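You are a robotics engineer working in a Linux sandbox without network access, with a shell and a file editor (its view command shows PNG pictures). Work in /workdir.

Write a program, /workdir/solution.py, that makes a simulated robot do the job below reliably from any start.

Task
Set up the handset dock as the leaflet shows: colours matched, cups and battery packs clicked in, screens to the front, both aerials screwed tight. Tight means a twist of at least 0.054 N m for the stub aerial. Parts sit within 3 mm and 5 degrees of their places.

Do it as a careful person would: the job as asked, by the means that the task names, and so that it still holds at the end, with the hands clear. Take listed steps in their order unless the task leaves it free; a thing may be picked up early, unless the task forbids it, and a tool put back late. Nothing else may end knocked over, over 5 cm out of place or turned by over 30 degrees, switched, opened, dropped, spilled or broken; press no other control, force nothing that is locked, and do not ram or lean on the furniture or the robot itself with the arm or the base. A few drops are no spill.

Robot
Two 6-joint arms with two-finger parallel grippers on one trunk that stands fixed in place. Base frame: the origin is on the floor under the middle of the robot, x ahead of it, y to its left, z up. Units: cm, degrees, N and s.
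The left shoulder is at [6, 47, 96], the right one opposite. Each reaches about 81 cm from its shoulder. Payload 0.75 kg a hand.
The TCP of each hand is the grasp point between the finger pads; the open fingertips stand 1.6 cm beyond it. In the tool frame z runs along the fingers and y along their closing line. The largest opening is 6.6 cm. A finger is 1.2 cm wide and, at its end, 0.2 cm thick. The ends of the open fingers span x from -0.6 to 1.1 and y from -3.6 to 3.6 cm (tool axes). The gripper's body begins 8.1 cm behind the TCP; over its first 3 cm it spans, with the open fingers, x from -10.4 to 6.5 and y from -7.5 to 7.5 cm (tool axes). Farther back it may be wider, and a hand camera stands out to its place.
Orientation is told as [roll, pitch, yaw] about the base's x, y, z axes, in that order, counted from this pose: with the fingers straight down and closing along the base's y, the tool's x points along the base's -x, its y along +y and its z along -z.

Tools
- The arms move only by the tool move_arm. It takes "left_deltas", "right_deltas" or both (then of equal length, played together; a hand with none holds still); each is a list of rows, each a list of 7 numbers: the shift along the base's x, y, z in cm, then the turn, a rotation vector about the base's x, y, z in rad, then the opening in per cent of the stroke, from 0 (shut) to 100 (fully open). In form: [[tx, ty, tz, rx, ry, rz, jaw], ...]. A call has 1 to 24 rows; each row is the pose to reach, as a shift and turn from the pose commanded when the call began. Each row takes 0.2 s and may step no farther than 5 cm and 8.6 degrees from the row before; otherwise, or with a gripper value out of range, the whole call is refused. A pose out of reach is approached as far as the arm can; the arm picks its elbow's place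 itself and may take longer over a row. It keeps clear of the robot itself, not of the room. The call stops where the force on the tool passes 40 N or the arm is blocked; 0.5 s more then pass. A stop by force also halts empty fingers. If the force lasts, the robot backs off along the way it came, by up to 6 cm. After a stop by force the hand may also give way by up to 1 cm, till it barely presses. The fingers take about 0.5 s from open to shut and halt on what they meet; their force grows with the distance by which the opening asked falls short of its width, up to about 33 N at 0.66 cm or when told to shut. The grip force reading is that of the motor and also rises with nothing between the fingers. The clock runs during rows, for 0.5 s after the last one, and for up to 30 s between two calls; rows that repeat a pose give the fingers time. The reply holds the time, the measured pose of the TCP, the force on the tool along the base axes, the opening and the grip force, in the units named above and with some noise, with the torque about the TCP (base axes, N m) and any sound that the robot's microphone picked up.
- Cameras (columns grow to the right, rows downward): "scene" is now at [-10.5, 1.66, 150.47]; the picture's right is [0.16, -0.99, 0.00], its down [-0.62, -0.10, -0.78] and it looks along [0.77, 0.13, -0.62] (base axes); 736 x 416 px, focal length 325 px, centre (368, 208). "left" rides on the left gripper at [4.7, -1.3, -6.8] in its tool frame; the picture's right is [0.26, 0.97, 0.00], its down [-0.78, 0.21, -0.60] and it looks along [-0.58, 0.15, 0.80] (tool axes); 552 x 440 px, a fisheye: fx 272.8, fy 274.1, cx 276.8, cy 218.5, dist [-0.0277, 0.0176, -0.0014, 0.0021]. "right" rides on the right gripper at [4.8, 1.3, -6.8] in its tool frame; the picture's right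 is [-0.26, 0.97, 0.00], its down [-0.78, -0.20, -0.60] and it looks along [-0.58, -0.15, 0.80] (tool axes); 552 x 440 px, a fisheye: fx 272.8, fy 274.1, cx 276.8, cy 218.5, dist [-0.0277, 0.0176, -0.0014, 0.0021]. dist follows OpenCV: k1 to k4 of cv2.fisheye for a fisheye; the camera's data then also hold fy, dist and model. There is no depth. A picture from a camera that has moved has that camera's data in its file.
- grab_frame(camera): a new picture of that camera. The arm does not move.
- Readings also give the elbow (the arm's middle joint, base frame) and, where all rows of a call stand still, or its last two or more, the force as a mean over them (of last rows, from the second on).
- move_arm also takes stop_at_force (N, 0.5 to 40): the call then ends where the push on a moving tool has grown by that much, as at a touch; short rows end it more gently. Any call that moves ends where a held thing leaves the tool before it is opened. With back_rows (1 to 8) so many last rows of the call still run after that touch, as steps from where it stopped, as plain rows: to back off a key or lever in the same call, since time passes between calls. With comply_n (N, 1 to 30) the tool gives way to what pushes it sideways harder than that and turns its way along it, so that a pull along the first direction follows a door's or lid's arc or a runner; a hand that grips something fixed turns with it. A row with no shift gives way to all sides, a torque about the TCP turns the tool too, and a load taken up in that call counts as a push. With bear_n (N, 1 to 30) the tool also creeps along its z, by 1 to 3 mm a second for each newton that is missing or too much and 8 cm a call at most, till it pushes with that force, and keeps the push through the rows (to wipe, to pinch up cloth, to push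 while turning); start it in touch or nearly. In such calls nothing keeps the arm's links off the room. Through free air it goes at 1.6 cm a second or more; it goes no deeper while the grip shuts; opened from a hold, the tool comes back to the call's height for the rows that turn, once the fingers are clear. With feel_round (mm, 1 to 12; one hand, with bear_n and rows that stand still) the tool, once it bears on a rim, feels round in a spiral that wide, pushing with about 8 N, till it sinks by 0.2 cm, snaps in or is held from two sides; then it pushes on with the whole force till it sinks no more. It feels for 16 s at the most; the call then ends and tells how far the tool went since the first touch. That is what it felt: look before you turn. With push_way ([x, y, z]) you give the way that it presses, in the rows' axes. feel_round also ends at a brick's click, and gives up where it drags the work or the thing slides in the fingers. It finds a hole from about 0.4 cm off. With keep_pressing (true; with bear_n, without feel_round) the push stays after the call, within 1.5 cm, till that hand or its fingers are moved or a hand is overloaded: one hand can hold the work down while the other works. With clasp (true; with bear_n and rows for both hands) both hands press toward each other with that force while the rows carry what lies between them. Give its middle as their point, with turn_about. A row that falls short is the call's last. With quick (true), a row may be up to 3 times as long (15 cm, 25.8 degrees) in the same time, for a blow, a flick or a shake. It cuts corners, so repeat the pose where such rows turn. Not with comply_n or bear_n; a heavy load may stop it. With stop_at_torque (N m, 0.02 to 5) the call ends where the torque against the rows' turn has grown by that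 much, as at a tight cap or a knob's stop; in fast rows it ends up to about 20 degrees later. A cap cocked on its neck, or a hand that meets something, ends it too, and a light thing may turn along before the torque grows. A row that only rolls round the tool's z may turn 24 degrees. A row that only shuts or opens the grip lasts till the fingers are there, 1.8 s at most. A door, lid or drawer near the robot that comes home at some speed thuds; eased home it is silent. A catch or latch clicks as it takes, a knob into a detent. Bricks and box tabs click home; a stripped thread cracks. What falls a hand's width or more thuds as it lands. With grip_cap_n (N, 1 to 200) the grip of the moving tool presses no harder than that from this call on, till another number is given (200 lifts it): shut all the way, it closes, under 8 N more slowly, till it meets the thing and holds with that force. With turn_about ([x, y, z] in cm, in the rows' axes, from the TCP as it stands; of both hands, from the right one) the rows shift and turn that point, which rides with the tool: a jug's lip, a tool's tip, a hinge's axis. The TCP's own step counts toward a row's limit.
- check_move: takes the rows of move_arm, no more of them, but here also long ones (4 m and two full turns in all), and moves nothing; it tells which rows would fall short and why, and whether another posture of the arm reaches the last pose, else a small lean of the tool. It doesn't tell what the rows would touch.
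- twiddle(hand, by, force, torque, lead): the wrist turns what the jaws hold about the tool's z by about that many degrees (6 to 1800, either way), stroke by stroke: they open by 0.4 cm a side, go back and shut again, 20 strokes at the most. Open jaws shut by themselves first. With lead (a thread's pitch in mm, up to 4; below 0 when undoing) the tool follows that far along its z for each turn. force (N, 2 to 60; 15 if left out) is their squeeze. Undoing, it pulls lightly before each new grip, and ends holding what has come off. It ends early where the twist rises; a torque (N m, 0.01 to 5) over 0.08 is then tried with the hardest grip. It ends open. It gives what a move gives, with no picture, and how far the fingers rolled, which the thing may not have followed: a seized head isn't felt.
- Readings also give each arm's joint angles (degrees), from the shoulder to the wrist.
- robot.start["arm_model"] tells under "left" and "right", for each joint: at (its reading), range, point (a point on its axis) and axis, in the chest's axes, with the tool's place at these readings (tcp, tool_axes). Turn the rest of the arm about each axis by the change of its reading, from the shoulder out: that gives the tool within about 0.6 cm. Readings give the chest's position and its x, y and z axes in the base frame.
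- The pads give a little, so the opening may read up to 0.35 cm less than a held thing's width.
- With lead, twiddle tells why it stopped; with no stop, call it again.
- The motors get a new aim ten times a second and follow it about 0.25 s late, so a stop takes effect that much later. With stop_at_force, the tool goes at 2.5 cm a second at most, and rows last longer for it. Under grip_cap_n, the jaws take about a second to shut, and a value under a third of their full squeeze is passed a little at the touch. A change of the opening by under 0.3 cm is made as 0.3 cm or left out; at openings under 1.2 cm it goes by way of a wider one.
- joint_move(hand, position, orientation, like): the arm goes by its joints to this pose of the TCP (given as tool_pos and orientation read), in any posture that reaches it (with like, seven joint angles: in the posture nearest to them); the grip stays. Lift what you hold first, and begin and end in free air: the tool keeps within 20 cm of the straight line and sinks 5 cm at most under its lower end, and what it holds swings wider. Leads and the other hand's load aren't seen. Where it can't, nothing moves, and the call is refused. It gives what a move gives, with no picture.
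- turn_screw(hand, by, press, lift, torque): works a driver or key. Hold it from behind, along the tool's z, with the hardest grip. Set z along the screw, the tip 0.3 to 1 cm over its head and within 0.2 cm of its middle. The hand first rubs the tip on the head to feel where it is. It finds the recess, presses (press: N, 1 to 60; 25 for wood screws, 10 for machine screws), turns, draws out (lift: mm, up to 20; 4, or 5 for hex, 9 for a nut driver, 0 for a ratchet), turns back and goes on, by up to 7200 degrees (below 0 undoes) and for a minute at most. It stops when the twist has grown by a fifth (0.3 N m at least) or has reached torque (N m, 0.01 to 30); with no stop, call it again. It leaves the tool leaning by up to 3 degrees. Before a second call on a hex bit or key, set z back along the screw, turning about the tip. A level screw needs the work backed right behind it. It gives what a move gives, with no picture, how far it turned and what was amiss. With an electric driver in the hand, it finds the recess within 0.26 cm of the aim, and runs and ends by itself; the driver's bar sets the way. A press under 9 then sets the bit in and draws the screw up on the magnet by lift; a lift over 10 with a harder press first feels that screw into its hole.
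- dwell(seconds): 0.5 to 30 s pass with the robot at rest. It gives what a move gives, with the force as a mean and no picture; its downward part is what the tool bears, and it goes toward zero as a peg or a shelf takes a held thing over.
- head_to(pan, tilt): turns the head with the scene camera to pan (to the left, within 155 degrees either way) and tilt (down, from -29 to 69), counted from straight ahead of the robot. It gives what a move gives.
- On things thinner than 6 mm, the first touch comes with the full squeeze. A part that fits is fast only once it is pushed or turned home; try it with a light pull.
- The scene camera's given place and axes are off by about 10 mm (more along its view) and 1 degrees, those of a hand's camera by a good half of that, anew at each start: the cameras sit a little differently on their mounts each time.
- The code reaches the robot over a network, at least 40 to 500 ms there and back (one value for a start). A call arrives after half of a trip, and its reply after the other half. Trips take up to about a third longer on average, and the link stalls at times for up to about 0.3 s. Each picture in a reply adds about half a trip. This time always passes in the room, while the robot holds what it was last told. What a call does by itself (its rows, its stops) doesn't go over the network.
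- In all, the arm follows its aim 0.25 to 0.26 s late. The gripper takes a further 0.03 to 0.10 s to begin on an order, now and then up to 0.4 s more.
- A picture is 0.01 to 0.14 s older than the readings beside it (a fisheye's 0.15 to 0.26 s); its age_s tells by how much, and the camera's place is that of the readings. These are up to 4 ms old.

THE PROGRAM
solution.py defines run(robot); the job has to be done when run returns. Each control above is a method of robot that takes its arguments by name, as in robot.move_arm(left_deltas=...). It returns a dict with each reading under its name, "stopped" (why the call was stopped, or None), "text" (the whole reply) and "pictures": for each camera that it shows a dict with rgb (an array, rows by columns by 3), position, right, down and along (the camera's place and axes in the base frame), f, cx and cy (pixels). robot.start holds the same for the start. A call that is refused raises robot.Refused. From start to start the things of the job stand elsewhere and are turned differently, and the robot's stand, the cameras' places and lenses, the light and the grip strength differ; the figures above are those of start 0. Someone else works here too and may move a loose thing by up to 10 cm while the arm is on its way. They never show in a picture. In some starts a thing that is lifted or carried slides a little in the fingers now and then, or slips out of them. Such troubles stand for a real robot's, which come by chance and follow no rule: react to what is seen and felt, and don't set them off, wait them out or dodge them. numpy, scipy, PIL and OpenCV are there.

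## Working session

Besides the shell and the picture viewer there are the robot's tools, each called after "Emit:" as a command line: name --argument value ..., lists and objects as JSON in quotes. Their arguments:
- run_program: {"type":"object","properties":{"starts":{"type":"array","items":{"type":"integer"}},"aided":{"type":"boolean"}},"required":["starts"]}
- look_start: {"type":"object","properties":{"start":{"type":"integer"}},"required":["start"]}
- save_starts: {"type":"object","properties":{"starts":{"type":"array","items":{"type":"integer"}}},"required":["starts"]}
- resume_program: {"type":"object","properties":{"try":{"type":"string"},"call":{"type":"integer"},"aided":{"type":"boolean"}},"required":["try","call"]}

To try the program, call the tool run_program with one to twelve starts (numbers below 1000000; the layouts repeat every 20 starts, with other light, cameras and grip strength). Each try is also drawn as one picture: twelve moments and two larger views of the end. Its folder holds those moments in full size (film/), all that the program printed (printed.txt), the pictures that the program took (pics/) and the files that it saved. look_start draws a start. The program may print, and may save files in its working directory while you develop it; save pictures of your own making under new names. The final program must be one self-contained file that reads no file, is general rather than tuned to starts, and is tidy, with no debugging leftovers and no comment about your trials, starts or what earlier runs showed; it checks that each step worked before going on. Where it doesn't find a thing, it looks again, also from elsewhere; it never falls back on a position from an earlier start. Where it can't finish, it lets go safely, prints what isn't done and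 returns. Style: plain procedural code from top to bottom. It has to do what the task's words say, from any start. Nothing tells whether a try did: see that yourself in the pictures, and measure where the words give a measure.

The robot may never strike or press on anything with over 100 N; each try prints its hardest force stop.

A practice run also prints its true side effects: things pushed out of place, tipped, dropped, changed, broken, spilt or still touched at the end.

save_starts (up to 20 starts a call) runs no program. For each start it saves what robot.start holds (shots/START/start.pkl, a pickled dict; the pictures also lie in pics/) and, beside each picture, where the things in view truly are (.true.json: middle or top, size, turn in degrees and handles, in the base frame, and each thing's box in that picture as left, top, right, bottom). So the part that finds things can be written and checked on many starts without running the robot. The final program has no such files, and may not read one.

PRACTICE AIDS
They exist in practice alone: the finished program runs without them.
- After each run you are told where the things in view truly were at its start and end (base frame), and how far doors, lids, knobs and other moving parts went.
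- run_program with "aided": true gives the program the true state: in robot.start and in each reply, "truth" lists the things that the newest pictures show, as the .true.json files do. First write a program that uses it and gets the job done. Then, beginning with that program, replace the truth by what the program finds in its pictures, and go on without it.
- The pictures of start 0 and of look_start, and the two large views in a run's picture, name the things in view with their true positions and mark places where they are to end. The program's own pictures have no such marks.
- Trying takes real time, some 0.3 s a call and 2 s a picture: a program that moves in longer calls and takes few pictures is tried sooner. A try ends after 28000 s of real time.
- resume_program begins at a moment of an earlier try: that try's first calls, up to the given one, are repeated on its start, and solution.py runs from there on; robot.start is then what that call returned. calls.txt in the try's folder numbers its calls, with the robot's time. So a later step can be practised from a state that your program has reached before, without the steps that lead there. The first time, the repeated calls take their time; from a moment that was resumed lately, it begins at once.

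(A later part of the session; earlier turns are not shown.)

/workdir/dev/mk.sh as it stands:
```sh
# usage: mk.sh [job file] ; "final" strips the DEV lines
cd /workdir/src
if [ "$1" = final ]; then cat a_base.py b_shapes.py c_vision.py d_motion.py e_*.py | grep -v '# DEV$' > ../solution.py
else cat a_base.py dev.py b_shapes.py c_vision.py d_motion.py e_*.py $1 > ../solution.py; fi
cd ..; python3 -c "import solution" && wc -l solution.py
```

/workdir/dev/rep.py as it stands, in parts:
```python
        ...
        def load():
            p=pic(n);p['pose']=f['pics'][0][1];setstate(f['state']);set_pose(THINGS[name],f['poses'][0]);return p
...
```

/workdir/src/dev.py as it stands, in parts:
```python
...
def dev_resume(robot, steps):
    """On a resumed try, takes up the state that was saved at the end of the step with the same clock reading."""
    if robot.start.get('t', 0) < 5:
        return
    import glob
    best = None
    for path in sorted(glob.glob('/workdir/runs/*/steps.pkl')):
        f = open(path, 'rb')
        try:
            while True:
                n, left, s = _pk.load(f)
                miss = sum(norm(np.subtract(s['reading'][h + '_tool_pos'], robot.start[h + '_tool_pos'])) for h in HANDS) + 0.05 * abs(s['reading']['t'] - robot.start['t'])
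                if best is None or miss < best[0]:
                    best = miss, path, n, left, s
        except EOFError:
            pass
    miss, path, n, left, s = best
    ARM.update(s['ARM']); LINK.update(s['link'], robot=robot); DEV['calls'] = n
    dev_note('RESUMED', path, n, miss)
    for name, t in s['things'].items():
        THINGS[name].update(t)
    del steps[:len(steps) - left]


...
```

```bash
cd /workdir; cat src/c_vision.py
```

```text
# ---------------------------------------------------------------- pictures

def project(picture, points):
    """Pixels of points that are given in the camera's axes."""
    x, y, z = points[..., 0], points[..., 1], points[..., 2]
    if "dist" in picture:
        k1, k2, k3, k4 = picture["dist"]
        off_axis = np.hypot(x, y) + 1e-9
        angle = np.minimum(np.arctan2(off_axis, z), 1.7)
        square = angle * angle
        scale = angle * (1 + square * (k1 + square * (k2 + square * (k3 + square * k4)))) / off_axis
    else:
        scale = 1 / np.maximum(z, 1e-3)
    return np.stack([picture["f"] * scale * x + picture["cx"], picture.get("fy", picture["f"]) * scale * y + picture["cy"]], -1)


def pixels(picture, points):
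    return project(picture, apply(inv(picture["pose"]), points))


def lookup(image, places):
    """The image at these pixels; beyond the frame, at its border."""
    height, width = image.shape[:2]
    return image[np.clip(places[..., 1] + 0.5, 0, height - 1).astype(int), np.clip(places[..., 0] + 0.5, 0, width - 1).astype(int)]


def paint_hull(image, places, value, grow=0):
    hull = cv2.convexHull(np.clip(places, -2000, 2000).round().astype(np.int32))
    cv2.fillConvexPoly(image, hull, value)
    if grow:
        cv2.polylines(image, [hull], True, value, 2 * grow + 1)


def given_pose(picture):
    left, _, right = np.linalg.svd(np.stack([picture["right"], picture["down"], picture["along"]], 1))
    return frame(left @ right, picture["position"])


def grab(camera):
    picture = dict(LINK["robot"].grab_frame(camera=camera)["pictures"][camera])
    picture["log"] = cv2.GaussianBlur(np.log(np.asarray(picture["rgb"], np.float32) + 10), (0, 0), 0.6)
    picture["hidden"] = np.ones(picture["log"].shape[:2], np.uint8)
    picture["hidden"][4:-4, 4:-4] = 0
    picture["pose"] = given_pose(picture)
    dev_picture(camera, picture)  # DEV
    return picture


def look(hand):
    """A picture from the hand's camera, with its true pose and with what the robot hides marked."""
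    picture, arm = grab(hand), ARM[hand]
    picture.update(hand=hand, joints=solve_joints(inv(SHOULDER[hand]) @ picture["pose"] @ inv(arm["given_mount"]), True))
    picture["pose"] = tool(hand, picture["joints"]) @ arm["mount"]
    hidden = picture["hidden"]
    rows, columns = np.indices(hidden.shape)
    hidden[np.hypot(columns - picture["cx"], rows - picture["cy"]) > 276] = 1
    heights = np.linspace(FINGER[0, 0], FINGER[-1, 0], 16)
    half, inner, outer = (np.interp(-heights, -FINGER[:, 0], FINGER[:, k]) for k in (1, 2, 3))
    for side in (-1, 1):
        rings = np.stack([np.c_[PAD[0] + edge * half, side * (opening(hand) / 2 + face), heights]
                          for edge in (-1, 0, 1) for face in (inner, outer)], 1)
        rings = project(picture, apply(inv(arm["mount"]), rings))
        for k in range(len(rings) - 1):
            paint_hull(hidden, rings[k:k + 2].reshape(-1, 2), 1, 4)
    other = other_hand(hand)
    centres, radii = arm_spheres(other, sensed(other)[None], opening(other))
    for point, radius in zip(apply(inv(picture["pose"]), centres[0]), radii):
        if point[2] > radius:
            place = project(picture, point).round().astype(int)
            cv2.circle(hidden, tuple(place.tolist()), int(1.2 * picture["f"] * (radius + 0.7) / norm(point)), 1, -1)
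    return picture


def tints(picture):
    """For each pixel, its number in TINTS; the board's wood tells the light and the colour cast."""
    if "tints" not in picture:
        places = pixels(picture, grid(np.arange(-17, 11, 1.0), np.arange(-42, 43, 1.0), [0.0]))
        seen = lookup(picture["log"], places[lookup(picture["hidden"], places) == 0]) - np.log(np.array(PAINT["wood"]) + 10)
        seen = seen[np.ptp(seen, axis=1) < 0.35]
        if len(seen) > 30:
            LINK["light"] = np.median(seen[seen.mean(1) >= np.percentile(seen.mean(1), 60)], 0)
        red, green, blue = np.moveaxis(picture["log"] - LINK.get("light", 0), -1, 0)
        picture["tints"] = np.select(
            [(blue - red > 0.4) & (blue - green > 0.18), (green - red > 0.25) & (green - blue > 0.12),
             (red - green > 0.29) & (green - blue > 0.18), green - blue > 0.5,
             (red + green + blue < 3 * np.log(72)) & (green - blue < 0.22)],
            [TINTS.index(name) for name in ("blue", "green", "orange", "yellow", "black")], 0).astype(np.uint8)
    return picture["tints"]


# ---------------------------------------------------------------- what the things should look like

def cast_at(thing, eye, rays):
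    """Which rays (in the thing's axes) meet it, how far away, and on which of its planes."""
    inverse = 1 / np.where(np.abs(rays) < 1e-9, 1e-9, rays)
    first, second = ((thing["middle"] + side * thing["half"] - eye) * inverse for side in (-1, 1))
    index = np.flatnonzero(np.maximum(np.minimum(first, second).max(1), 0) <= np.maximum(first, second).min(1))
    planes, owner = thing["planes"], thing["owner"]
    slope = planes[:, :3] @ rays[index].T + 1e-12
    depth = -(planes @ np.r_[eye, 1])[:, None] / slope
    entering, starts = np.where(slope < 0, depth, -np.inf), np.flatnonzero(np.diff(owner, prepend=-1))
    near, far = np.maximum.reduceat(entering, starts), np.minimum.reduceat(np.where(slope < 0, np.inf, depth), starts)
    near[(near > far) | (near < 0)] = np.inf
    hit = np.isfinite(near.min(0))
    return index[hit], near.min(0)[hit], np.where(owner[:, None] == near.argmin(0), entering, -np.inf).argmax(0)[hit]


def cast(scene, eye, rays):
    """What each ray meets first in a scene, which is a list of things with their poses."""
    count = len(rays)
    seen = dict(depth=np.full(count, 1e3), paint=np.full((count, 3), 4.9), tint=np.zeros(count, int),
                normal=np.zeros((count, 3)), name=np.full(count, "", object))
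    for thing, pose in scene:
        index, depth, plane = cast_at(thing, (eye - pose[:3, 3]) @ pose[:3, :3], rays @ pose[:3, :3])
        nearer = depth < seen["depth"][index]
        index, solid = index[nearer], thing["owner"][plane[nearer]]
        seen["depth"][index], seen["normal"][index] = depth[nearer], thing["planes"][plane[nearer], :3] @ pose[:3, :3].T
        seen["paint"][index], seen["tint"][index], seen["name"][index] = thing["paint"][solid], thing["tint"][solid], thing["name"]
    return seen


def present_scene():
    return [(thing, where(thing)) for thing in placed()]


def visible_edges(picture, camera, scene, thing):
    """The points of the thing's outline that should show as edges, with the change of colour across each."""
    pose, eye, into_camera = where(thing), camera[:3, 3], inv(camera)
    points, along, first, second = np.split(thing["outline"], 4, axis=1)
    facing = [((apply(inv(pose), eye) - points) * normal).sum(1) > 0 for normal in (first, second)]
    is_crease = facing[0] & facing[1] & ((first * second).sum(1) < 0.6)
    points, along = apply(pose, points), along @ pose[:3, :3].T
    across = np.cross(along, unit(points - eye))
    keep = (is_crease | (facing[0] != facing[1])) & (norm(across) > 0.12)
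    keep &= lookup(picture["hidden"], project(picture, apply(into_camera, points))) == 0
    points, along, across, length = points[keep], along[keep], unit(across[keep]), norm(across[keep])
    distance = norm(points - eye)
    step = np.maximum(0.05, 0.0025 * distance)
    one, two = (cast(scene, eye, unit(points - eye + side * step[:, None] * across)) for side in (1, -1))
    keep = (distance - np.minimum(one["depth"], two["depth"])) * (length if thing["is_rod"] else 1) < 0.12 + 5 * step
    keep &= (one["name"] == thing["name"]) | (two["name"] == thing["name"])
    colour = one["paint"] - two["paint"]
    shade = np.log((1.63 + np.maximum(one["normal"][:, 2], -0.4)) / (1.63 + np.maximum(two["normal"][:, 2], -0.4)))
    keep &= ((np.abs(colour).max(1) > 0.05) | (norm(one["normal"] - two["normal"]) > 0.9)
             | ((np.abs(one["depth"] - two["depth"]) > 0.5) & (np.abs(shade) > 0.1)))
    points, along, across = points[keep], along[keep], across[keep]
    places = project(picture, apply(into_camera, points))
    normal = unit(project(picture, apply(into_camera, points + 0.01 * along)) - places)[:, ::-1] * [-1, 1]
    rate = ((project(picture, apply(into_camera, points + 0.01 * across)) - places) * normal).sum(1)[:, None] / 0.01
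    return dict(points=points, places=places, normal=normal * np.sign(rate), rate=across * np.abs(rate),
                colour=colour[keep], shade=shade[keep], length=np.minimum(2.5 * length[keep], 1),
                is_dim=np.maximum(one["paint"], two["paint"])[keep].max(1) < np.log(85))


def edge_response(picture, edges, reach):
    """How well the picture shows each expected edge at offsets across it, and how much each edge counts."""
    offsets = np.arange(-reach - 2, reach + 2.1, 0.5)
    line = edges["places"][:, None] + offsets[:, None] * edges["normal"][:, None]
    profile = 0
    for aside in (-1.5, 0, 1.5):
        places = (line + aside * edges["normal"][:, None, ::-1] * [-1, 1]).astype(np.float32)
        profile = profile + cv2.remap(picture["log"], places, None, cv2.INTER_LINEAR, borderMode=cv2.BORDER_REPLICATE) / 3
    change, broad_change = profile[:, 6:-2] - profile[:, 2:-6], profile[:, 8:] - profile[:, :-8]
    hue = edges["colour"] - edges["colour"].mean(1, keepdims=True)
    light, vivid = edges["colour"].mean(1) + edges["shade"], norm(hue) > 0.3
    trust = np.where(np.abs(light) > 0.25, light, 0) * np.where(vivid, 0.3, 1)
    response = (broad_change * hue[:, None]).sum(2) + trust[:, None] * change.mean(2)
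    response /= np.maximum(np.where(edges["is_dim"], 0.3, 0.7) * (norm(hue) ** 2 + trust * light), 1e-3)[:, None]
    plain = (norm(hue) < 0.15) & (trust == 0)
    response[plain] = np.abs(change[plain].mean(2)) / 0.25
    weight = np.where(vivid, 1, np.clip(np.abs(light), 0.3, 1) * np.where(plain, 0.5, 1))
    return offsets[4:-4], np.maximum(response, 0), weight * edges["length"]


def likeliest_edge(offsets, response, expected, blur):
    """The offset of the best edge near the expected one, and how sure it is."""
    left, middle, right = response[:, :-2], response[:, 1:-1], response[:, 2:]
    score = ((middle >= left) & (middle > right)) * np.minimum(middle, 1) ** 1.5
    score = score * np.exp(-0.5 * ((offsets[1:-1] - expected[:, None]) / blur) ** 2)
    best = np.arange(len(score)), score.argmax(1)
    fine = 0.5 * (left[best] - right[best]) / np.minimum(left[best] - 2 * middle[best] + right[best], -1e-6)
    return offsets[1:-1][best[1]] + 0.5 * np.clip(fine, -1, 1), score[best] ** 2 / (score.sum(1) + 0.05)


def leeway(place, angle, axes=np.eye(3)):
    """The weights that hold a pose to its expected place (cm) and turn (degrees) along these axes."""
    return block_diag(*(axes / (np.ones(3) * spread) ** 2 @ axes.T for spread in (place, np.radians(angle))))


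FIXED = leeway(1e-3, 1e-2)
SLIDING = leeway([0.7, 0.7, 0.03], [0.2, 0.2, 8])
LOOSE = leeway(0.5, 6)
DOCK_LEEWAY = leeway([0.2, 0.2, 0.01], [0.05, 0.05, 1])
CAMERA_LEEWAY = leeway(0.13, 0.18)


def fit(pictures, thing, weights, blur, camera_weights=CAMERA_LEEWAY):
    """Moves the thing, within its leeway, till its edges and those of what is clicked to it lie on those of the pictures.

    It gets "shown", how many of its edges between two colours were looked for, "support", the share of them
    that was found, and a "credit" for all edges found less those missed.
    Returns the cameras' poses, which give way a little too.
    """
    members = [thing] + [rider for rider in riders(thing) if rider["kind"] == "cup"]
    poses = np.array([where(thing)] + [picture["pose"] for picture in pictures])
    pivots = np.vstack([centre(thing), poses[1:, :3, 3]])
    prior = block_diag(weights, *[camera_weights] * len(pictures))
    steps, cameras = np.zeros((len(poses), 6)), poses[1:]
    thing.update(support=0, shown=0, credit=0)
    for width in np.r_[np.geomspace(blur, 1, 1 + int(np.ceil(np.log(blur) / 0.6))), 1]:
        scene, found = present_scene(), []
        for k, j in grid(np.arange(len(pictures)), np.arange(len(members))):
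            edges = visible_edges(pictures[k], cameras[k], scene, members[j])
            if len(edges["points"]):
                slopes = np.zeros((len(edges["points"]), len(poses), 6))
                for index, sign in ((0, 1), (k + 1, -1)):
                    slopes[:, index] = sign * np.c_[edges["rate"], np.cross(edges["points"] - pivots[index], edges["rate"])]
                offsets, response, weight = edge_response(pictures[k], edges, int(2 * width + 2))
                found.append((slopes.reshape(len(weight), -1), response, weight,
                              norm(edges["rate"]), norm(edges["colour"]) > 0.05, edges["length"]))
        if not found:
            break
        slopes, response, weight, scale, painted, length = (np.concatenate(column) for column in zip(*found))
        change = np.zeros(steps.size)
        for _ in range(3):
            target, sure = likeliest_edge(offsets, response, slopes @ change, width)
            weighted = slopes.T * weight * sure / (2 * width) ** 2
            change = np.linalg.solve(weighted @ slopes + prior, weighted @ target - prior @ steps.ravel())
        steps += change.reshape(-1, 6)
        met = (response * (np.abs(offsets - (slopes @ change)[:, None]) < np.maximum(0.8, 0.05 * scale)[:, None])).max(1) > 0.4
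        count = weight ** 2 * painted
        thing.update(shown=count.sum(), support=count @ met / (count.sum() + 3),
                     credit=count @ (met - 0.45) + (0.9 * length * ~painted) @ (met - 0.3))
        fitted, *cameras = moved(poses, steps, pivots)
        set_pose(thing, fitted)
    dev_fit(pictures, [(thing, weights)], poses, steps)  # DEV
    return cameras


def colour_match(pictures, thing):
    """The share of the thing's visible surface that has the colour it should have."""
    points = apply(where(thing), thing["middle"] + thing["half"] * RANDOM.uniform(-1, 1, (800, 3)))
    scene, right, looked_at = present_scene(), 0, 0
    for picture in pictures:
        eye, places = picture["pose"][:3, 3], pixels(picture, points)
        seen = cast(scene, eye, unit(points - eye))
        visible = (seen["name"] == thing["name"]) & (seen["tint"] > 0) & (lookup(picture["hidden"], places) == 0)
        right += (visible & (lookup(tints(picture), places) == seen["tint"])).sum()
        looked_at += visible.sum()
    return right / (looked_at + 10)


# ---------------------------------------------------------------- searching pictures

def climb(score, poses, spread, point, rounds=5, brood=250):
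    """The best pose that random steps of shrinking size, turning about a point of the pose, lead to."""
    for k in range(rounds):
        best = poses[np.argsort(-score(poses))[:8]]
        parents = best[RANDOM.integers(len(best), size=brood)]
        steps = RANDOM.normal(size=(brood, 6)) * spread * 0.1 ** (k / rounds)
        poses = np.concatenate([best, moved(parents, steps, apply(parents, point))])
    scores = score(poses)
    return poses[scores.argmax()], scores.max()


def dock_likeness(picture, views):
    """For poses of the dock in the camera's axes, how well its colours and the wood about it match the picture."""
    if "pattern" not in LINK:
        points = np.r_[grid(np.arange(-9, 9.1, 2.0), np.arange(-19.25, 20, 3.5), [DOCK_TOP]),
                       grid([-4.4, -3.0], np.add.outer(list(BAYS.values()), [-3.2, -1.8, 1.0, 2.3]).ravel(), [DOCK_TOP])]
        paint = cast([(THINGS[name], np.eye(4)) for name in ("board", "dock")], 1e2 * Z, unit(points - 1e2 * Z))["paint"]
        LINK["pattern"] = points, paint
    points, paint = LINK["pattern"]
    if "soft" not in picture:
        picture["soft"] = cv2.GaussianBlur(picture["log"], (0, 0), 1.5)
    places = project(picture, apply(views, points))
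    shown = (lookup(picture["hidden"], places) == 0)[..., None]
    count = shown.sum(1, keepdims=True) + 1e-6
    seen, due = ((colours - (colours * shown).sum(1, keepdims=True) / count) * shown
                 for colours in (lookup(picture["soft"], places), paint))
    seen, due = (colours - 0.6 * colours.mean(2, keepdims=True) for colours in (seen, due))
    match = (seen * due).sum((1, 2)) / np.sqrt((seen ** 2).sum((1, 2)) * (due ** 2).sum((1, 2)) + 1e-6)
    return match * np.minimum(count.ravel() / len(points) * 2, 1)


def evidence(picture, thing):
    """An image that is 1 where the thing's colour shows unexplained, -1 where it can't be, and 0 where unknown."""
    own = tints(picture) == thing["tint"][0]
    covered, explained = np.zeros((2,) + own.shape, np.uint8)
    for other, pose in present_scene():
        if other["kind"] != "ground" and other is not thing:
            for low, high, tint in zip(other["low"], other["high"], other["tint"]):
                places = pixels(picture, apply(pose, grid(*np.linspace(low, high, 3).T)))
                paint_hull(covered, places, 1)
                if tint == thing["tint"][0]:
                    paint_hull(explained, places, 1, 2)
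    image = np.where(own, 1.0 - explained, np.where(np.isin(tints(picture), thing["tint"][thing["tint"] > 0]), 0, 0.7 * covered - 1))
    if thing["tint"][0] == TINTS.index("black"):
        image[own & (covered > 0)] *= 0.3
    return (image * (1 - picture["hidden"])).astype(np.float32)


def silhouette_score(thing, pictures, images, poses):
    """The evidence inside the thing's outline less that close around it, summed over the pictures."""
    inner = thing["half"] * ([0.68, 0.68, 1] if thing["is_rod"] else 1)
    points, areas, is_outer = [], [], []
    for outer, k, side in grid([0, 1], np.arange(3), [-1, 1]):
        half = inner + outer * np.clip(0.7 * inner, 0.6, 1.2)
        counts = np.clip(np.ceil(half * 1.3), 2, 6).astype(int)
        face = grid(*[[side] if j == k else (2 * np.arange(n) + 1) / n - 1 for j, n in enumerate(counts)]) * half
        is_screen = thing["kind"] == "handset" and (outer, k, side) == (0, 0, -1)
        points.append(face + thing["middle"])
        areas.append(np.tile(side * np.eye(3)[k] * half.prod() / half[k] / len(face) * (not is_screen), (len(face), 1)))
        is_outer += [outer == 1] * len(face)
    points, areas, is_outer = np.vstack(points), np.vstack(areas), np.array(is_outer)
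    total = np.zeros(len(poses))
    for picture, image in zip(pictures, images):
        views = inv(picture["pose"]) @ poses
        eyes = inv(views)[:, :3, 3] - thing["middle"]
        seen = lookup(image, project(picture, apply(views, points)))
        seen = np.where(is_outer, -0.6 * np.maximum(seen, 0), seen + 0.6 * np.maximum(seen, 0))
        total += (np.maximum(unit(eyes) @ areas.T, 0) * seen).sum(1) * np.minimum(35 / norm(eyes), 1) ** 2
    return total / (norm(areas[~is_outer]).sum() / 4)


def rest_leeway(thing, pose):
    if ground_height(apply(pose, thing["middle"])) == DOCK_TOP:
        return LOOSE
    if thing["kind"] == "stylus" and pose[2, 2] > 0.7:
        return leeway([0.7, 0.7, 0.1], [12, 12, 1])
    if thing["is_rod"] and pose[2, 2] < 0.7:
        return leeway([0.7, 0.7, 0.2], [2, 2, 8])
    return SLIDING


def is_confirmed(thing, least=0.5):
    return thing["support"] > least and thing["shown"] > 15


def is_refuted(thing):
    return thing["support"] < 0.35 and thing["shown"] > 15


def track(picture, thing, weights, spread=2.0):
    """Fits a thing that should lie within its leeway, or so many times that.

    Returns whether it was found there, or None if too little of it is in view to tell.
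    A thing that isn't in the hand also corrects the arm's model for the posture of this, the hand's newest picture.
    """
    arm, expected, is_held, is_dock = ARM[picture["hand"]], where(thing), rides_on(thing, picture["hand"]), thing["name"] == "dock"

    def fit_from(pose, handicap):
        set_pose(thing, pose)
        camera = fit([picture], thing, weights, 8, FIXED if is_held or "pinned" in picture else CAMERA_LEEWAY)[0]
        return thing["credit"] - handicap * thing["shown"], {key: thing[key] for key in ("at", "support", "shown")}, camera
    results = [fit_from(expected, 0)]
    if thing["shown"] <= 15:
        set_pose(thing, expected)
        return None
    if thing["support"] < 0.75:
        set_pose(thing, expected)
        poses = moved(expected, spread * RANDOM.multivariate_normal(np.zeros(6), np.linalg.inv(weights), 1500), centre(thing))
        if is_dock:
            poses[0] = climb(lambda poses: dock_likeness(picture, inv(picture["pose"]) @ poses), poses, [1, 1, 0, 0, 0, 0.05], np.zeros(3))[0]
        else:
            poses = poses[np.argsort(-silhouette_score(thing, [picture], [evidence(picture, thing)], poses))]
        results += [fit_from(pose, 0.2 if is_held else 0.05) for pose in poses[:4]]
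    _, best, camera = max(results, key=lambda result: result[0])
    thing.update(best)
    if not is_confirmed(thing, 0.35 if is_held and best is results[0][1] else 0.5) or (
            not is_dock and thing["support"] < 0.8 and colour_match([picture], thing) < 0.5):
        set_pose(thing, expected)
        return False
    if not is_held:
        arm["base"] = camera @ inv(links(picture["joints"] + arm["offset"])[2] @ arm["mount"])
        picture.update(pose=camera, pinned=True)
    return True


def rough_guesses(thing, pictures, images, low, high):
    """The likeliest resting poses of the thing within these bounds, by its outline alone, with their merits."""
    def score(poses):
        return silhouette_score(thing, pictures, images, poses)
    spacing, is_handset = 0.4 if thing["is_rod"] else 0.8, thing["kind"] == "handset"
    places = grid(np.arange(low[0], high[0], spacing), np.arange(low[1], high[1], spacing), [0.0])
    guesses = []
    for up in [up for up, _ in RESTS[thing["kind"]] if up.sum() > 0 or (is_handset and up[0] < 0)]:
        middles = places + np.outer(ground_height(places) + abs(up @ thing["half"]), Z)
        seen = np.array([lookup(image, pixels(picture, middles)) for picture, image in zip(pictures, images)])
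        votes = seen.sum(0) + 1.3 * RANDOM.random(len(places))
        if is_handset:
            votes = np.maximum(votes, 0) + cv2.dilate(seen.sum(0).reshape(len(np.unique(places[:, 0])), -1), np.ones((9, 9))).ravel()
        likely = places[np.argsort(-votes)[:min(450, (votes > 1.31).sum() + 1)]]
        yaws = [0] if thing["is_rod"] and up[2] else np.arange(0, 360 if is_handset and not up[0] else 180, 15)
        poses = resting(thing, up, (likely[:, None] + np.outer(yaws, Z)).reshape(-1, 3))
        scores = score(poses)
        for _ in range(3):
            if len(poses):
                near = norm(apply(poses, thing["middle"]) - apply(poses[scores.argmax()], thing["middle"])) < 4
                seeds = poses[near][np.argsort(-scores[near])[:8]]
                guesses.append(climb(score, seeds, [0.6, 0.6, 0, 0, 0, 0.12], thing["middle"], 4, 80))
                poses, scores = poses[~near], scores[~near]
    return sorted(guesses, key=lambda guess: -guess[1])


def fitted_flips(thing, pose, pictures):
    """Fits the thing each way round that has this outline. Returns the poses that hold up, each after its credit."""
    results = []
    flips = [np.eye(4), turn(X, 180)] + ([] if thing["is_rod"] else [turn(Y, 180), turn(Z, 180)])
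    poses = lifted(pose, -overhang(thing, pose)) @ shift(*thing["middle"]) @ flips @ shift(*-thing["middle"])
    for flipped in [*poses, *[lifted(low, overhang(thing, low)) for low in poses if overhang(thing, low) > 0.3]]:
        if thing["is_rod"] and flipped[2, 2] < -0.7:
            continue
        set_pose(thing, flipped)
        fit(pictures, thing, rest_leeway(thing, flipped), 4)
        match = colour_match(pictures, thing)
        is_as_before = thing["last_seen"] is not None and norm(between(thing["last_seen"], flipped)[3:]) < 1
        dev_note("   guess", thing["name"], centre(thing), where(thing)[2, :3], thing["support"], thing["shown"], match, thing["credit"] * match ** 2)  # DEV
        if is_confirmed(thing) and match > 0.45 and thing["credit"] > 0:
            results.append((thing["credit"] * match ** 2 * (1.3 if is_as_before else 1), where(thing)))
    return results


def search(thing, pictures, low=BOARD_LOW, high=BOARD_HIGH):
    """Looks for the thing, resting in any way, within these bounds.

    Returns 0 if it wasn't found, and else up to 1, by how much better its pose fits than one that is turned over.
    """
    thing.update(on=None, at=None)
    images = [evidence(picture, thing) for picture in pictures]
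    results, first_merit = [], 0
    for pose, merit in rough_guesses(thing, pictures, images, low, high)[:6]:
        middle = apply(pose, thing["middle"])
        if merit < max(0.2, 0.6 * first_merit) or (results and norm(middle - apply(results[0][1], thing["middle"])) > 4):
            continue
        views = [picture for picture, image in zip(pictures, images) if silhouette_score(thing, [picture], [image], pose[None]) > 0.1]
        views = sorted(views, key=lambda picture: norm(picture["pose"][:3, 3] - middle))[:4]
        if len(views) > 1:
            results = sorted(results + fitted_flips(thing, pose, views), key=lambda result: -result[0])
            first_merit = max(first_merit, merit * bool(results))
    thing["at"] = results[0][1] if results else None
    if not results:
        return 0
    axes = slice(2, 3) if thing["is_rod"] else slice(3)
    rivals = [credit for credit, pose in results if norm((pose - thing["at"])[:3, axes].T).max() > 0.7]
    return max(1 - max(rivals, default=0) / results[0][0], 0.01)
```

```bash
cd /workdir; python3 - <<'E'
import re
s=open('src/dev.py').read()
s=s.replace("for path in sorted(glob.glob('/workdir/runs/*/steps.pkl')):","for path in sorted(p for p in glob.glob('/workdir/runs/*/steps.pkl') if p.split('/')[3] >= '022'):")
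open('src/dev.py','w').write(s)
E
sh dev/mk.sh; python3 - <<'E'
import pickle
f=open('/workdir/runs/022_start31/steps.pkl','rb')
while True:
    try: r=pickle.load(f)
    except EOFError: break
    print(len(r), r[0], r[1], r[2]['reading']['t'])
print(r[2]['things']['dock'].keys(), r[2]['link'].keys(), r[2]['ARM']['left'].keys())
E
```

```text
2145 solution.py
3 72 14 164.3
3 128 13 274.9
3 190 12 374.8
3 227 11 433.7
3 323 10 599.8
3 524 9 920.0
3 658 8 1167.1
dict_keys(['name', 'kind', 'on', 'at', 'last_seen', 'failed', 'shown', 'support', 'credit']) dict_keys(['clicks', 'origin', 'light', 'working']) dict_keys(['base', 'offset', 'mount', 'aim', 'astray', 'bias', 'jaw', 'given_mount', 'stand'])
```

Emit:
resume_program --try "022_start31" --call 658 --aided true

```text
start 31: the program crashed; ended at 4430 s after 1674 calls; force stops 0; side effects: none; picture: runs/024_start31/film.png
truly, at the start (base frame, cm): blue handset middle [59.0, 26.5, 76.9], turned -88.0 degrees; blue stylus middle [46.2, -39.9, 81.0], turned -90.0 degrees; green handset middle [57.7, 36.3, 76.9], turned 103.0 degrees; green stylus middle [46.2, -28.9, 81.0], turned -90.0 degrees; yellow handset middle [59.0, 18.0, 76.9], turned -89.0 degrees; yellow stylus middle [46.2, -34.4, 81.0], turned -90.0 degrees; blue cup middle [63.0, -39.0, 77.7], turned -86.0 degrees; battery pack middle [44.5, 21.0, 76.5], turned -93.0 degrees; green cup middle [63.0, -28.5, 77.7], turned -93.0 degrees; battery pack middle [44.5, 13.0, 76.5], turned -88.0 degrees; yellow cup middle [54.5, -34.5, 77.7], turned -88.0 degrees; battery pack middle [44.5, 5.0, 76.5], turned -86.0 degrees; stub aerial middle [53.5, -26.5, 80.2], turned -90.0 degrees; stub aerial middle [53.5, -42.5, 80.2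], turned -90.0 degrees; dock board middle [53.0, -4.0, 76.4], turned -90.0 degrees; charging dock middle [56.5, -4.0, 77.6], turned -90.0 degrees
truly, at the end (base frame, cm): blue handset middle [55.7, 9.1, 85.1], turned 93.0 degrees; blue stylus middle [52.2, 3.7, 81.3], turned -121.0 degrees; green handset middle [56.3, -0.9, 85.1], turned 94.0 degrees; green stylus middle [53.3, -6.3, 81.3], turned -53.0 degrees; yellow handset middle [56.9, -10.8, 85.1], turned 93.0 degrees; yellow stylus middle [53.9, -16.2, 81.3], turned -76.0 degrees; blue cup middle [55.8, 9.1, 79.9], turned -87.0 degrees; battery pack middle [57.8, -0.8, 85.9], turned 94.0 degrees; green cup middle [56.3, -0.9, 79.9], turned -87.0 degrees; battery pack middle [57.0, 9.1, 85.8], turned 93.0 degrees; yellow cup middle [56.9, -10.8, 79.9], turned -87.0 degrees; battery pack middle [58.2, -10.7, 85.8], turned 93.0 degrees; stub aerial middle [54.1, -43.2, 80.2], turned -91.0 degrees; charging dock middle [56.4, -1.8, 77.6], turned -87.0 degrees; dock board middle [54.0, -4.7, 76.4], turned -91.0 degrees; teal t-shirt middle [47.1, -63.6, 78.7], its own corners (two of the hem, then the upper outer ends) [[47.0, -71.6, 75.2], [45.9, -64.2, 75.1], [56.4, -58.7, 75.1], [38.8, -69.0, 75.1]], the middle of its top edge [48.4, -55.3, 75.5], 19% lying open
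truly, parts that move: right drawer of the table slides from 0 (shut) to 310 (open) mm: 0 at the start, 0 to 0 on the way, 0 at the end; brown mailer right front ear turns from 90 (shut) to 0 (open) degrees: -0 at the start, -0 to -0 on the way, -0 at the end; left drawer of the table slides from 0 (shut) to 310 (open) mm: 0 at the start, 0 to 0 on the way, 0 at the end
Traceback (most recent call last):
  File "solution.py", line 2144, in run
    dev_end(steps)  # DEV
    ~~~~~~~^^^^^^^
  File "solution.py", line 224, in dev_end
    dev_note('   final', t['name'], t['centre'] - LINK['origin'], 'yaw', t['yaw'] + 90, 'tilt', t.get('tilt'))
                                                                         ~^^^^^^^
KeyError: 'yaw'
```

```bash
cd /workdir; grep -nE "DONE|pinch|PINCH|ASIDE|FORGET|FOUND|NOPICK|END|arc|DOCK|RESUMED|plan " runs/024_start31/log.txt | cut -c1-260 | head -120
```

```text
1:[658 1167s cpu1] RESUMED /workdir/runs/022_start31/steps.pkl 658 0.04
2:[658 1167s cpu1] pinch green handset right 5.72 entry -20.0 pinch 9.0 -3.0 roll 20.0 -0.6 1.2 [34. 46. 37.]
5:[671 1200s cpu2] PINCH 3.59 [ 0.45 -0.2   0.24  0.   -0.01 -0.  ]
6:[676 1207s cpu2] DONE the green handset's pack
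7:[676 1207s cpu2] pinch blue handset left 0.2 entry 0.0 pinch 0.0 0.0 roll -60.0 0.0 0.0 [53. 56. 56.]
11:[688 1236s cpu3] PINCH 3.43 [-0.11 -0.09  0.37 -0.    0.   -0.01]
12:[692 1243s cpu3] DONE the blue handset's pack
13:[692 1243s cpu3] pinch yellow handset right 0.07 entry 0.0 pinch 0.0 0.0 roll 40.0 0.0 0.0 [53. 60. 60.]
17:[704 1272s cpu4] PINCH 3.43 [-0.09  0.04 -0.08  0.    0.    0.01]
18:[708 1279s cpu4] DONE the yellow handset's pack
19:[708 1279s cpu4] plan green stylus right total 0.34 pick 0.02 place 0.1 to [-3.62 -3.99  5.7 ] [ 0. -0.  1.] grasp [-0.01  0.    4.98] dir [ 0.41 -0.22 -0.88] [ 0.48  0.13 -0.87] [ 46.  44.  73. -27.  37.  48.]
43:[740 1325s cpu6] DONE the green stylus
44:[740 1325s cpu6] plan blue stylus right total 0.73 pick 0.05 place 0.25 to [-3.64  6.06  5.69] [ 0. -0.  1.] grasp [-0.01  0.    4.99] dir [ 0.39  0.55 -0.74] [ 0.68  0.18 -0.71] [ 56.  56.  56. -49.  38.  71.]
70:[778 1385s cpu7] DONE the blue stylus
71:[778 1385s cpu8] plan yellow stylus right total 0.3 pick 0.02 place 0.1 to [ -3.68 -13.91   5.72] [ 0. -0.  1.] grasp [-0.01  0.    4.98] dir [ 0.39 -0.25 -0.89] [ 0.48 -0.13 -0.87] [ 42.  39.  84. -39.  45.  81.]
95:[809 1433s cpu9] DONE the yellow stylus
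98:[811 1436s cpu10] DOCK [ 0.01  0.07 -0.   -0.   -0.    0.  ]
99:[811 1436s cpu10] plan aerial 2 right total 4.93 pick 0.0 place -0.0 to [-12.5  -6.    4.6] [0. 0. 1.] grasp [0.   0.   5.98] dir [-0. -0. -1.] [ 0. -0. -1.] [ 45.  44.  68.  -3.  67. 122.]
108:[833 1473s cpu11] plan aerial 2 left total 3.07 pick 0.15 place 2.65 to [ 4.42 14.88  7.78] [ 0. -0.  1.] grasp [-0.02  0.    5.99] dir [-0.   -0.87 -0.5 ] [ 0.46 -0.73 -0.5 ] [-24.  46.  79. -91.  30. 108.]
131:[859 1518s cpu13] arc 5 35
566:[1267 2301s cpu51] DOCK [ 0.01  0.74  0.   -0.   -0.    0.02]
574:[1275 2321s cpu52] arc 5 40
955:[1638 3021s cpu86] DOCK [ 0.03  1.17  0.01 -0.   -0.    0.03]
963:[1646 3041s cpu87] arc 5 40
1344:[2001 3739s cpu121] DOCK [-0.05  1.74  0.02 -0.   -0.    0.05]
1352:[2009 3758s cpu122] arc 5 45
1691:[2320 4394s cpu152] DOCK [-0.04  2.17  0.02 -0.   -0.    0.05]
1699:[2330 4424s cpu153] END ['the left aerial', 'the right aerial']
```

View /workdir/runs/024_start31/film.png

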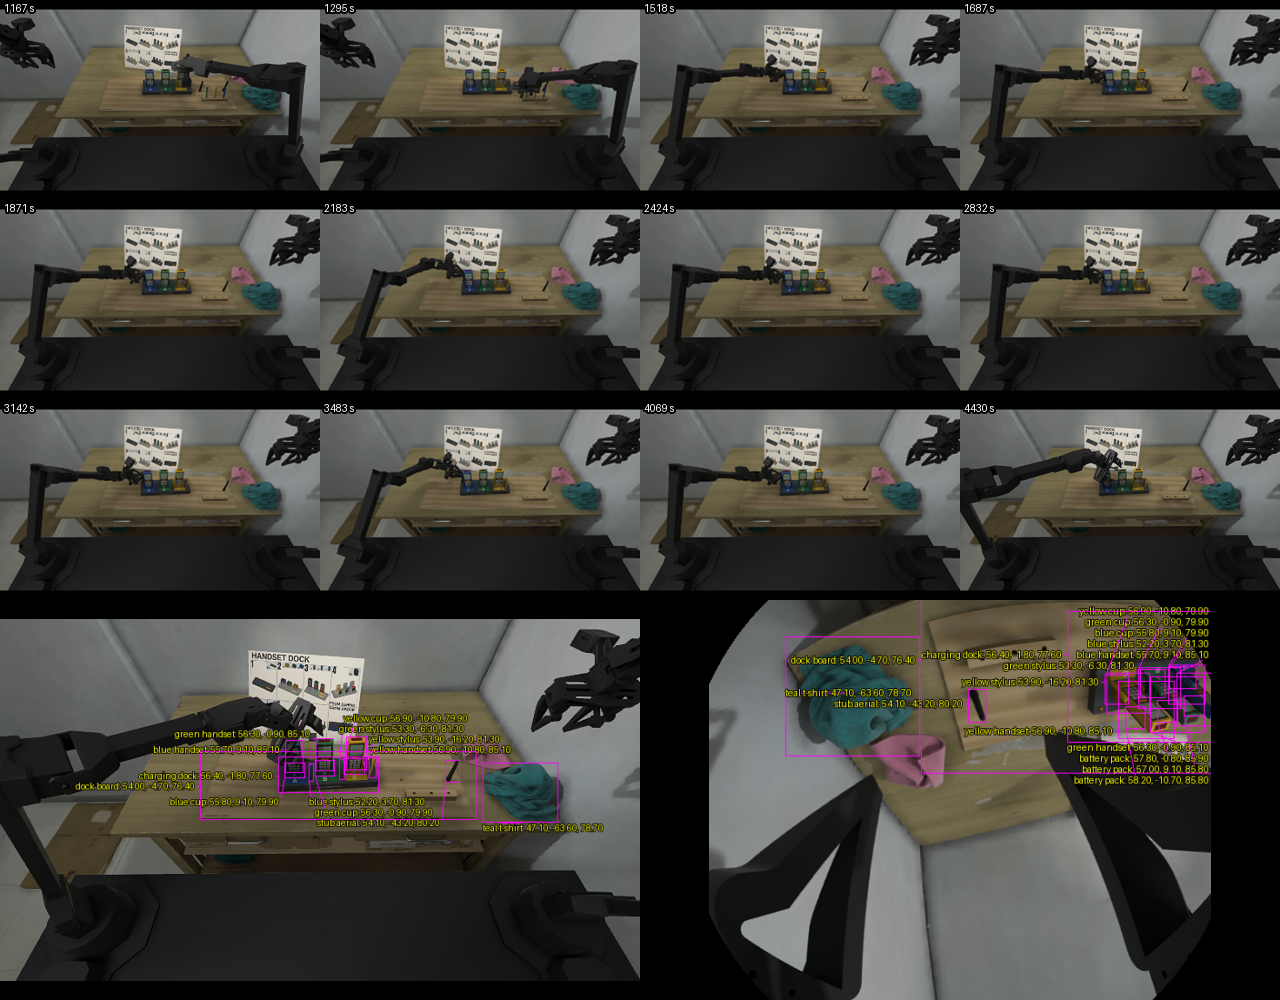

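```bash
cd /workdir; sed -n '108,200p' runs/024_start31/log.txt | grep -vE " fit " | cut -c1-220 | head -80
```

```text
[833 1473s cpu11] plan aerial 2 left total 3.07 pick 0.15 place 2.65 to [ 4.42 14.88  7.78] [ 0. -0.  1.] grasp [-0.02  0.    5.99] dir [-0.   -0.87 -0.5 ] [ 0.46 -0.73 -0.5 ] [-24.  46.  79. -91.  30. 108.]
[837 1486s cpu11]       TRUTH  aerial 2 [-12.4  -6.    4.6] mine-true [0.05 0.05 0.  ] yaw -7.0 tilt 0
[841 1491s cpu11]       TRUTH  aerial 2 [-12.4  -6.    4.6] mine-true [ 0.07 -0.01  0.  ] yaw -7.0 tilt 0
[849 1506s cpu12]       TRUTH  aerial 2 [ 4.7 15.2 13. ] mine-true [0.04 0.06 0.12] yaw 25.0 tilt 0
[849 1506s cpu12]       TRUTH  dock [0. 0. 2.] mine-true [ 0.04  0.02 -0.02] yaw 0.0 tilt 0
[849 1506s cpu12] ATTEMPT aerial 2 left [0. 0. 0.] [0. 0. 0.]
[853 1511s cpu12]       TRUTH  aerial 2 [ 4.5 14.7  9.5] mine-true [0.03 0.04 0.11] yaw 24.0 tilt 1
[853 1511s cpu13]       TRUTH  dock [0. 0. 2.] mine-true [ 0.02  0.06 -0.02] yaw 0.0 tilt 0
[855 1514s cpu13]        hover [-0.04 -0.02  1.04] [-0.1  0.   0. ] F [ 4. -2. -3.] gap 1.05
[856 1515s cpu13]        lower 0.29 0 [ 0.09 -0.07  0.86] [-0.4 -0.2  0.3] F [-9.  4.  7.] gap 1.05
[857 1517s cpu13]        lower 0.29 1.5 [ 0.04 -0.03  0.53] [-0.2 -0.4 -0.2] F [-4.  2.  6.] gap 1.05
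[858 1518s cpu13]        lower 0.30 1.5 [ 0.03 -0.02  0.51] [ 0.1 -0.1 -0.1] F [-7.  5.  5.] gap 1.05
[859 1518s cpu13]       TRUTH  aerial 2 [ 4.4 14.8  8.2] mine-true [0.05 0.02 0.09] yaw 24.0 tilt 0
[859 1518s cpu13]       TRUTH  dock [0. 0. 2.] mine-true [ 0.03  0.04 -0.02] yaw 0.0 tilt 0
[859 1518s cpu13]        ON [-0.05  0.06  0.52] [ 1.1  0.6 -0.1] F [-7.  5.  5.] gap 1.05
[859 1518s cpu13] arc 5 35
[861 1522s cpu13] stroke -0.04 -29.53 29.49 0 [-0.12, -0.04, 0.04] 1.09 [0. 0. 0.]
[863 1524s cpu14]       TRUTH  dock [0. 0. 2.] mine-true [ 0.    0.04 -0.02] yaw 0.0 tilt 0
[863 1524s cpu14]       TRUTH  aerial 2 [ 4.4 14.8  8.2] mine-true [0.01 0.02 0.09] yaw -5.0 tilt 0
[863 1524s cpu14]        free [-0.05  0.09  0.52] [ 1.3  0.  -0. ] F [-7.  2.  1.] gap 2.38
[867 1533s cpu14] stroke 4.78 -29.77 64.04 0 [-0.06, 0.06, -0.01] 1.09 [-0.01  0.01  0.  ]
[869 1535s cpu14]       TRUTH  dock [-0.1  0.   2. ] mine-true [ 0.03  0.04 -0.01] yaw 0.0 tilt 0
[869 1535s cpu14]       TRUTH  aerial 2 [ 4.3 14.8  8.2] mine-true [-0.02  0.06  0.1 ] yaw -39.0 tilt 0
[869 1535s cpu14]        free [-0.03  0.1   0.52] [ 1.2 -0.1 -0. ] F [-7.  2.  1.] gap 2.38
[873 1544s cpu14] stroke 5.02 -29.93 98.99 0 [0.02, -0.01, -0.01] 1.09 [ 0.13  0.   -0.  ]
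[875 1546s cpu15]       TRUTH  dock [-0.1  0.   2. ] mine-true [ 0.03  0.08 -0.01] yaw 0.0 tilt 0
[875 1546s cpu15]       TRUTH  aerial 2 [ 4.2 14.8  8.2] mine-true [0.03 0.09 0.07] yaw -74.0 tilt 0
[875 1546s cpu15]        free [-0.03  0.06  0.49] [ 1.  -0.1 -0. ] F [-7.  2.  1.] gap 2.38
[879 1554s cpu15] stroke 4.79 -30.36 134.14 0 [-0.07, 0.04, 0.04] 1.09 [ 0.19 -0.06 -0.  ]
[881 1557s cpu15]       TRUTH  dock [-0.2  0.   2. ] mine-true [ 0.04  0.08 -0.02] yaw 1.0 tilt 0
[881 1557s cpu15]       TRUTH  aerial 2 [ 4.1 14.9  8.2] mine-true [-0.02 -0.    0.04] yaw 253.0 tilt 0
[881 1557s cpu15]        free [-0.03  0.02  0.47] [ 0.8 -0.1 -0. ] F [-7.  2.  1.] gap 2.38
[885 1566s cpu15] stroke 4.99 -30.63 169.76 0 [0.05, 0.03, 0.04] 1.09 [ 0.33 -0.08  0.  ]
[887 1568s cpu16]       TRUTH  dock [-0.2  0.1  2. ] mine-true [ 0.04 -0.01 -0.02] yaw 1.0 tilt 0
[887 1568s cpu16]       TRUTH  aerial 2 [ 4.  14.9  8.2] mine-true [0.05 0.03 0.05] yaw 217.0 tilt 0
[887 1568s cpu16]        free [-0.03  0.05  0.47] [ 0.9 -0.  -0. ] F [-6.  2.  1.] gap 2.38
[890 1576s cpu16] stroke 5.0 -30.48 205.24 0 [0.02, 0.03, 0.06] 1.09 [ 0.36 -0.1   0.  ]
[892 1578s cpu16]       TRUTH  dock [-0.2  0.1  2. ] mine-true [ 0.02  0.01 -0.02] yaw 1.0 tilt 0
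[892 1578s cpu16]       TRUTH  aerial 2 [ 4.  14.9  8.2] mine-true [0.01 0.05 0.03] yaw 192.0 tilt 0
[892 1578s cpu16]        free [-0.03  0.03  0.45] [ 0.7 -0.1 -0. ] F [-7.  2.  1.] gap 2.38
[895 1586s cpu16] stroke 5.05 -30.79 241.09 0 [0.08, -0.04, 0.07] 1.09 [ 0.4  -0.12  0.  ]
[897 1589s cpu17]       TRUTH  dock [-0.2  0.1  2. ] mine-true [-0.02  0.01 -0.02] yaw 1.0 tilt 0
[897 1589s cpu17]       TRUTH  aerial 2 [ 3.9 14.9  8.1] mine-true [0.03 0.07 0.13] yaw 171.0 tilt 0
[897 1589s cpu17]        free [-0.03  0.08  0.46] [ 1.2 -0.  -0. ] F [-5.  2.  1.] gap 2.42
[901 1598s cpu17] stroke 4.83 -30.17 276.08 0 [0.06, -0.07, 0.1] 1.09 [ 0.47 -0.14  0.  ]
[903 1600s cpu18]       TRUTH  dock [-0.2  0.1  2. ] mine-true [-0.    0.02 -0.02] yaw 1.0 tilt 0
[903 1600s cpu18]       TRUTH  aerial 2 [ 3.9 14.9  8.1] mine-true [0.08 0.08 0.14] yaw 151.0 tilt 0
[903 1600s cpu18]        free [-0.04  0.09  0.47] [ 1.3  0.1 -0. ] F [-5.  2.  1.] gap 2.42
[907 1608s cpu18] stroke 5.02 -30.42 311.52 0 [-0.04, 0.04, 0.02] 1.09 [ 0.44 -0.14  0.  ]
[909 1610s cpu18]       TRUTH  dock [-0.2  0.1  2. ] mine-true [-0.01  0.02 -0.02] yaw 1.0 tilt 0
[909 1610s cpu18]       TRUTH  aerial 2 [ 3.9 14.9  8.1] mine-true [0.06 0.08 0.14] yaw 127.0 tilt 0
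[909 1610s cpu18]        free [-0.03  0.07  0.46] [ 1.1  0.1 -0. ] F [-5.  1.  0.] gap 2.38
[912 1618s cpu18] stroke 4.92 -30.23 346.67 0 [-0.02, 0.07, 0.08] 1.09 [ 0.46 -0.14 -0.  ]
[914 1620s cpu18]       TRUTH  dock [-0.2  0.1  2. ] mine-true [-0.04  0.07 -0.02] yaw 1.0 tilt 0
[914 1620s cpu19]       TRUTH  aerial 2 [ 3.9 15.   8.1] mine-true [0.02 0.   0.1 ] yaw 101.0 tilt 0
[914 1620s cpu19]        free [-0.03  0.01  0.42] [ 0.7  0.  -0. ] F [-5.  2.  1.] gap 2.38
[918 1629s cpu19] stroke 4.8 -30.41 381.89 0 [-0.06, 0.03, 0.04] 1.09 [ 0.49 -0.19  0.  ]
[920 1631s cpu19]       TRUTH  dock [-0.2  0.1  2. ] mine-true [ 0.01  0.05 -0.02] yaw 1.0 tilt 0
[920 1631s cpu19]       TRUTH  aerial 2 [ 4.  15.   8.1] mine-true [-0.01  0.    0.12] yaw 81.0 tilt 0
[920 1631s cpu19]        free [-0.03  0.07  0.44] [ 1.1 -0.  -0. ] F [-5.  2.  1.] gap 2.38
[924 1640s cpu19] stroke 4.7 -30.55 417.14 0 [-0.03, 0.01, 0.06] 1.05 [ 0.43 -0.17 -0.  ]
[926 1642s cpu19]       TRUTH  dock [-0.2  0.1  2. ] mine-true [ 0.04  0.05 -0.02] yaw 1.0 tilt 0
```

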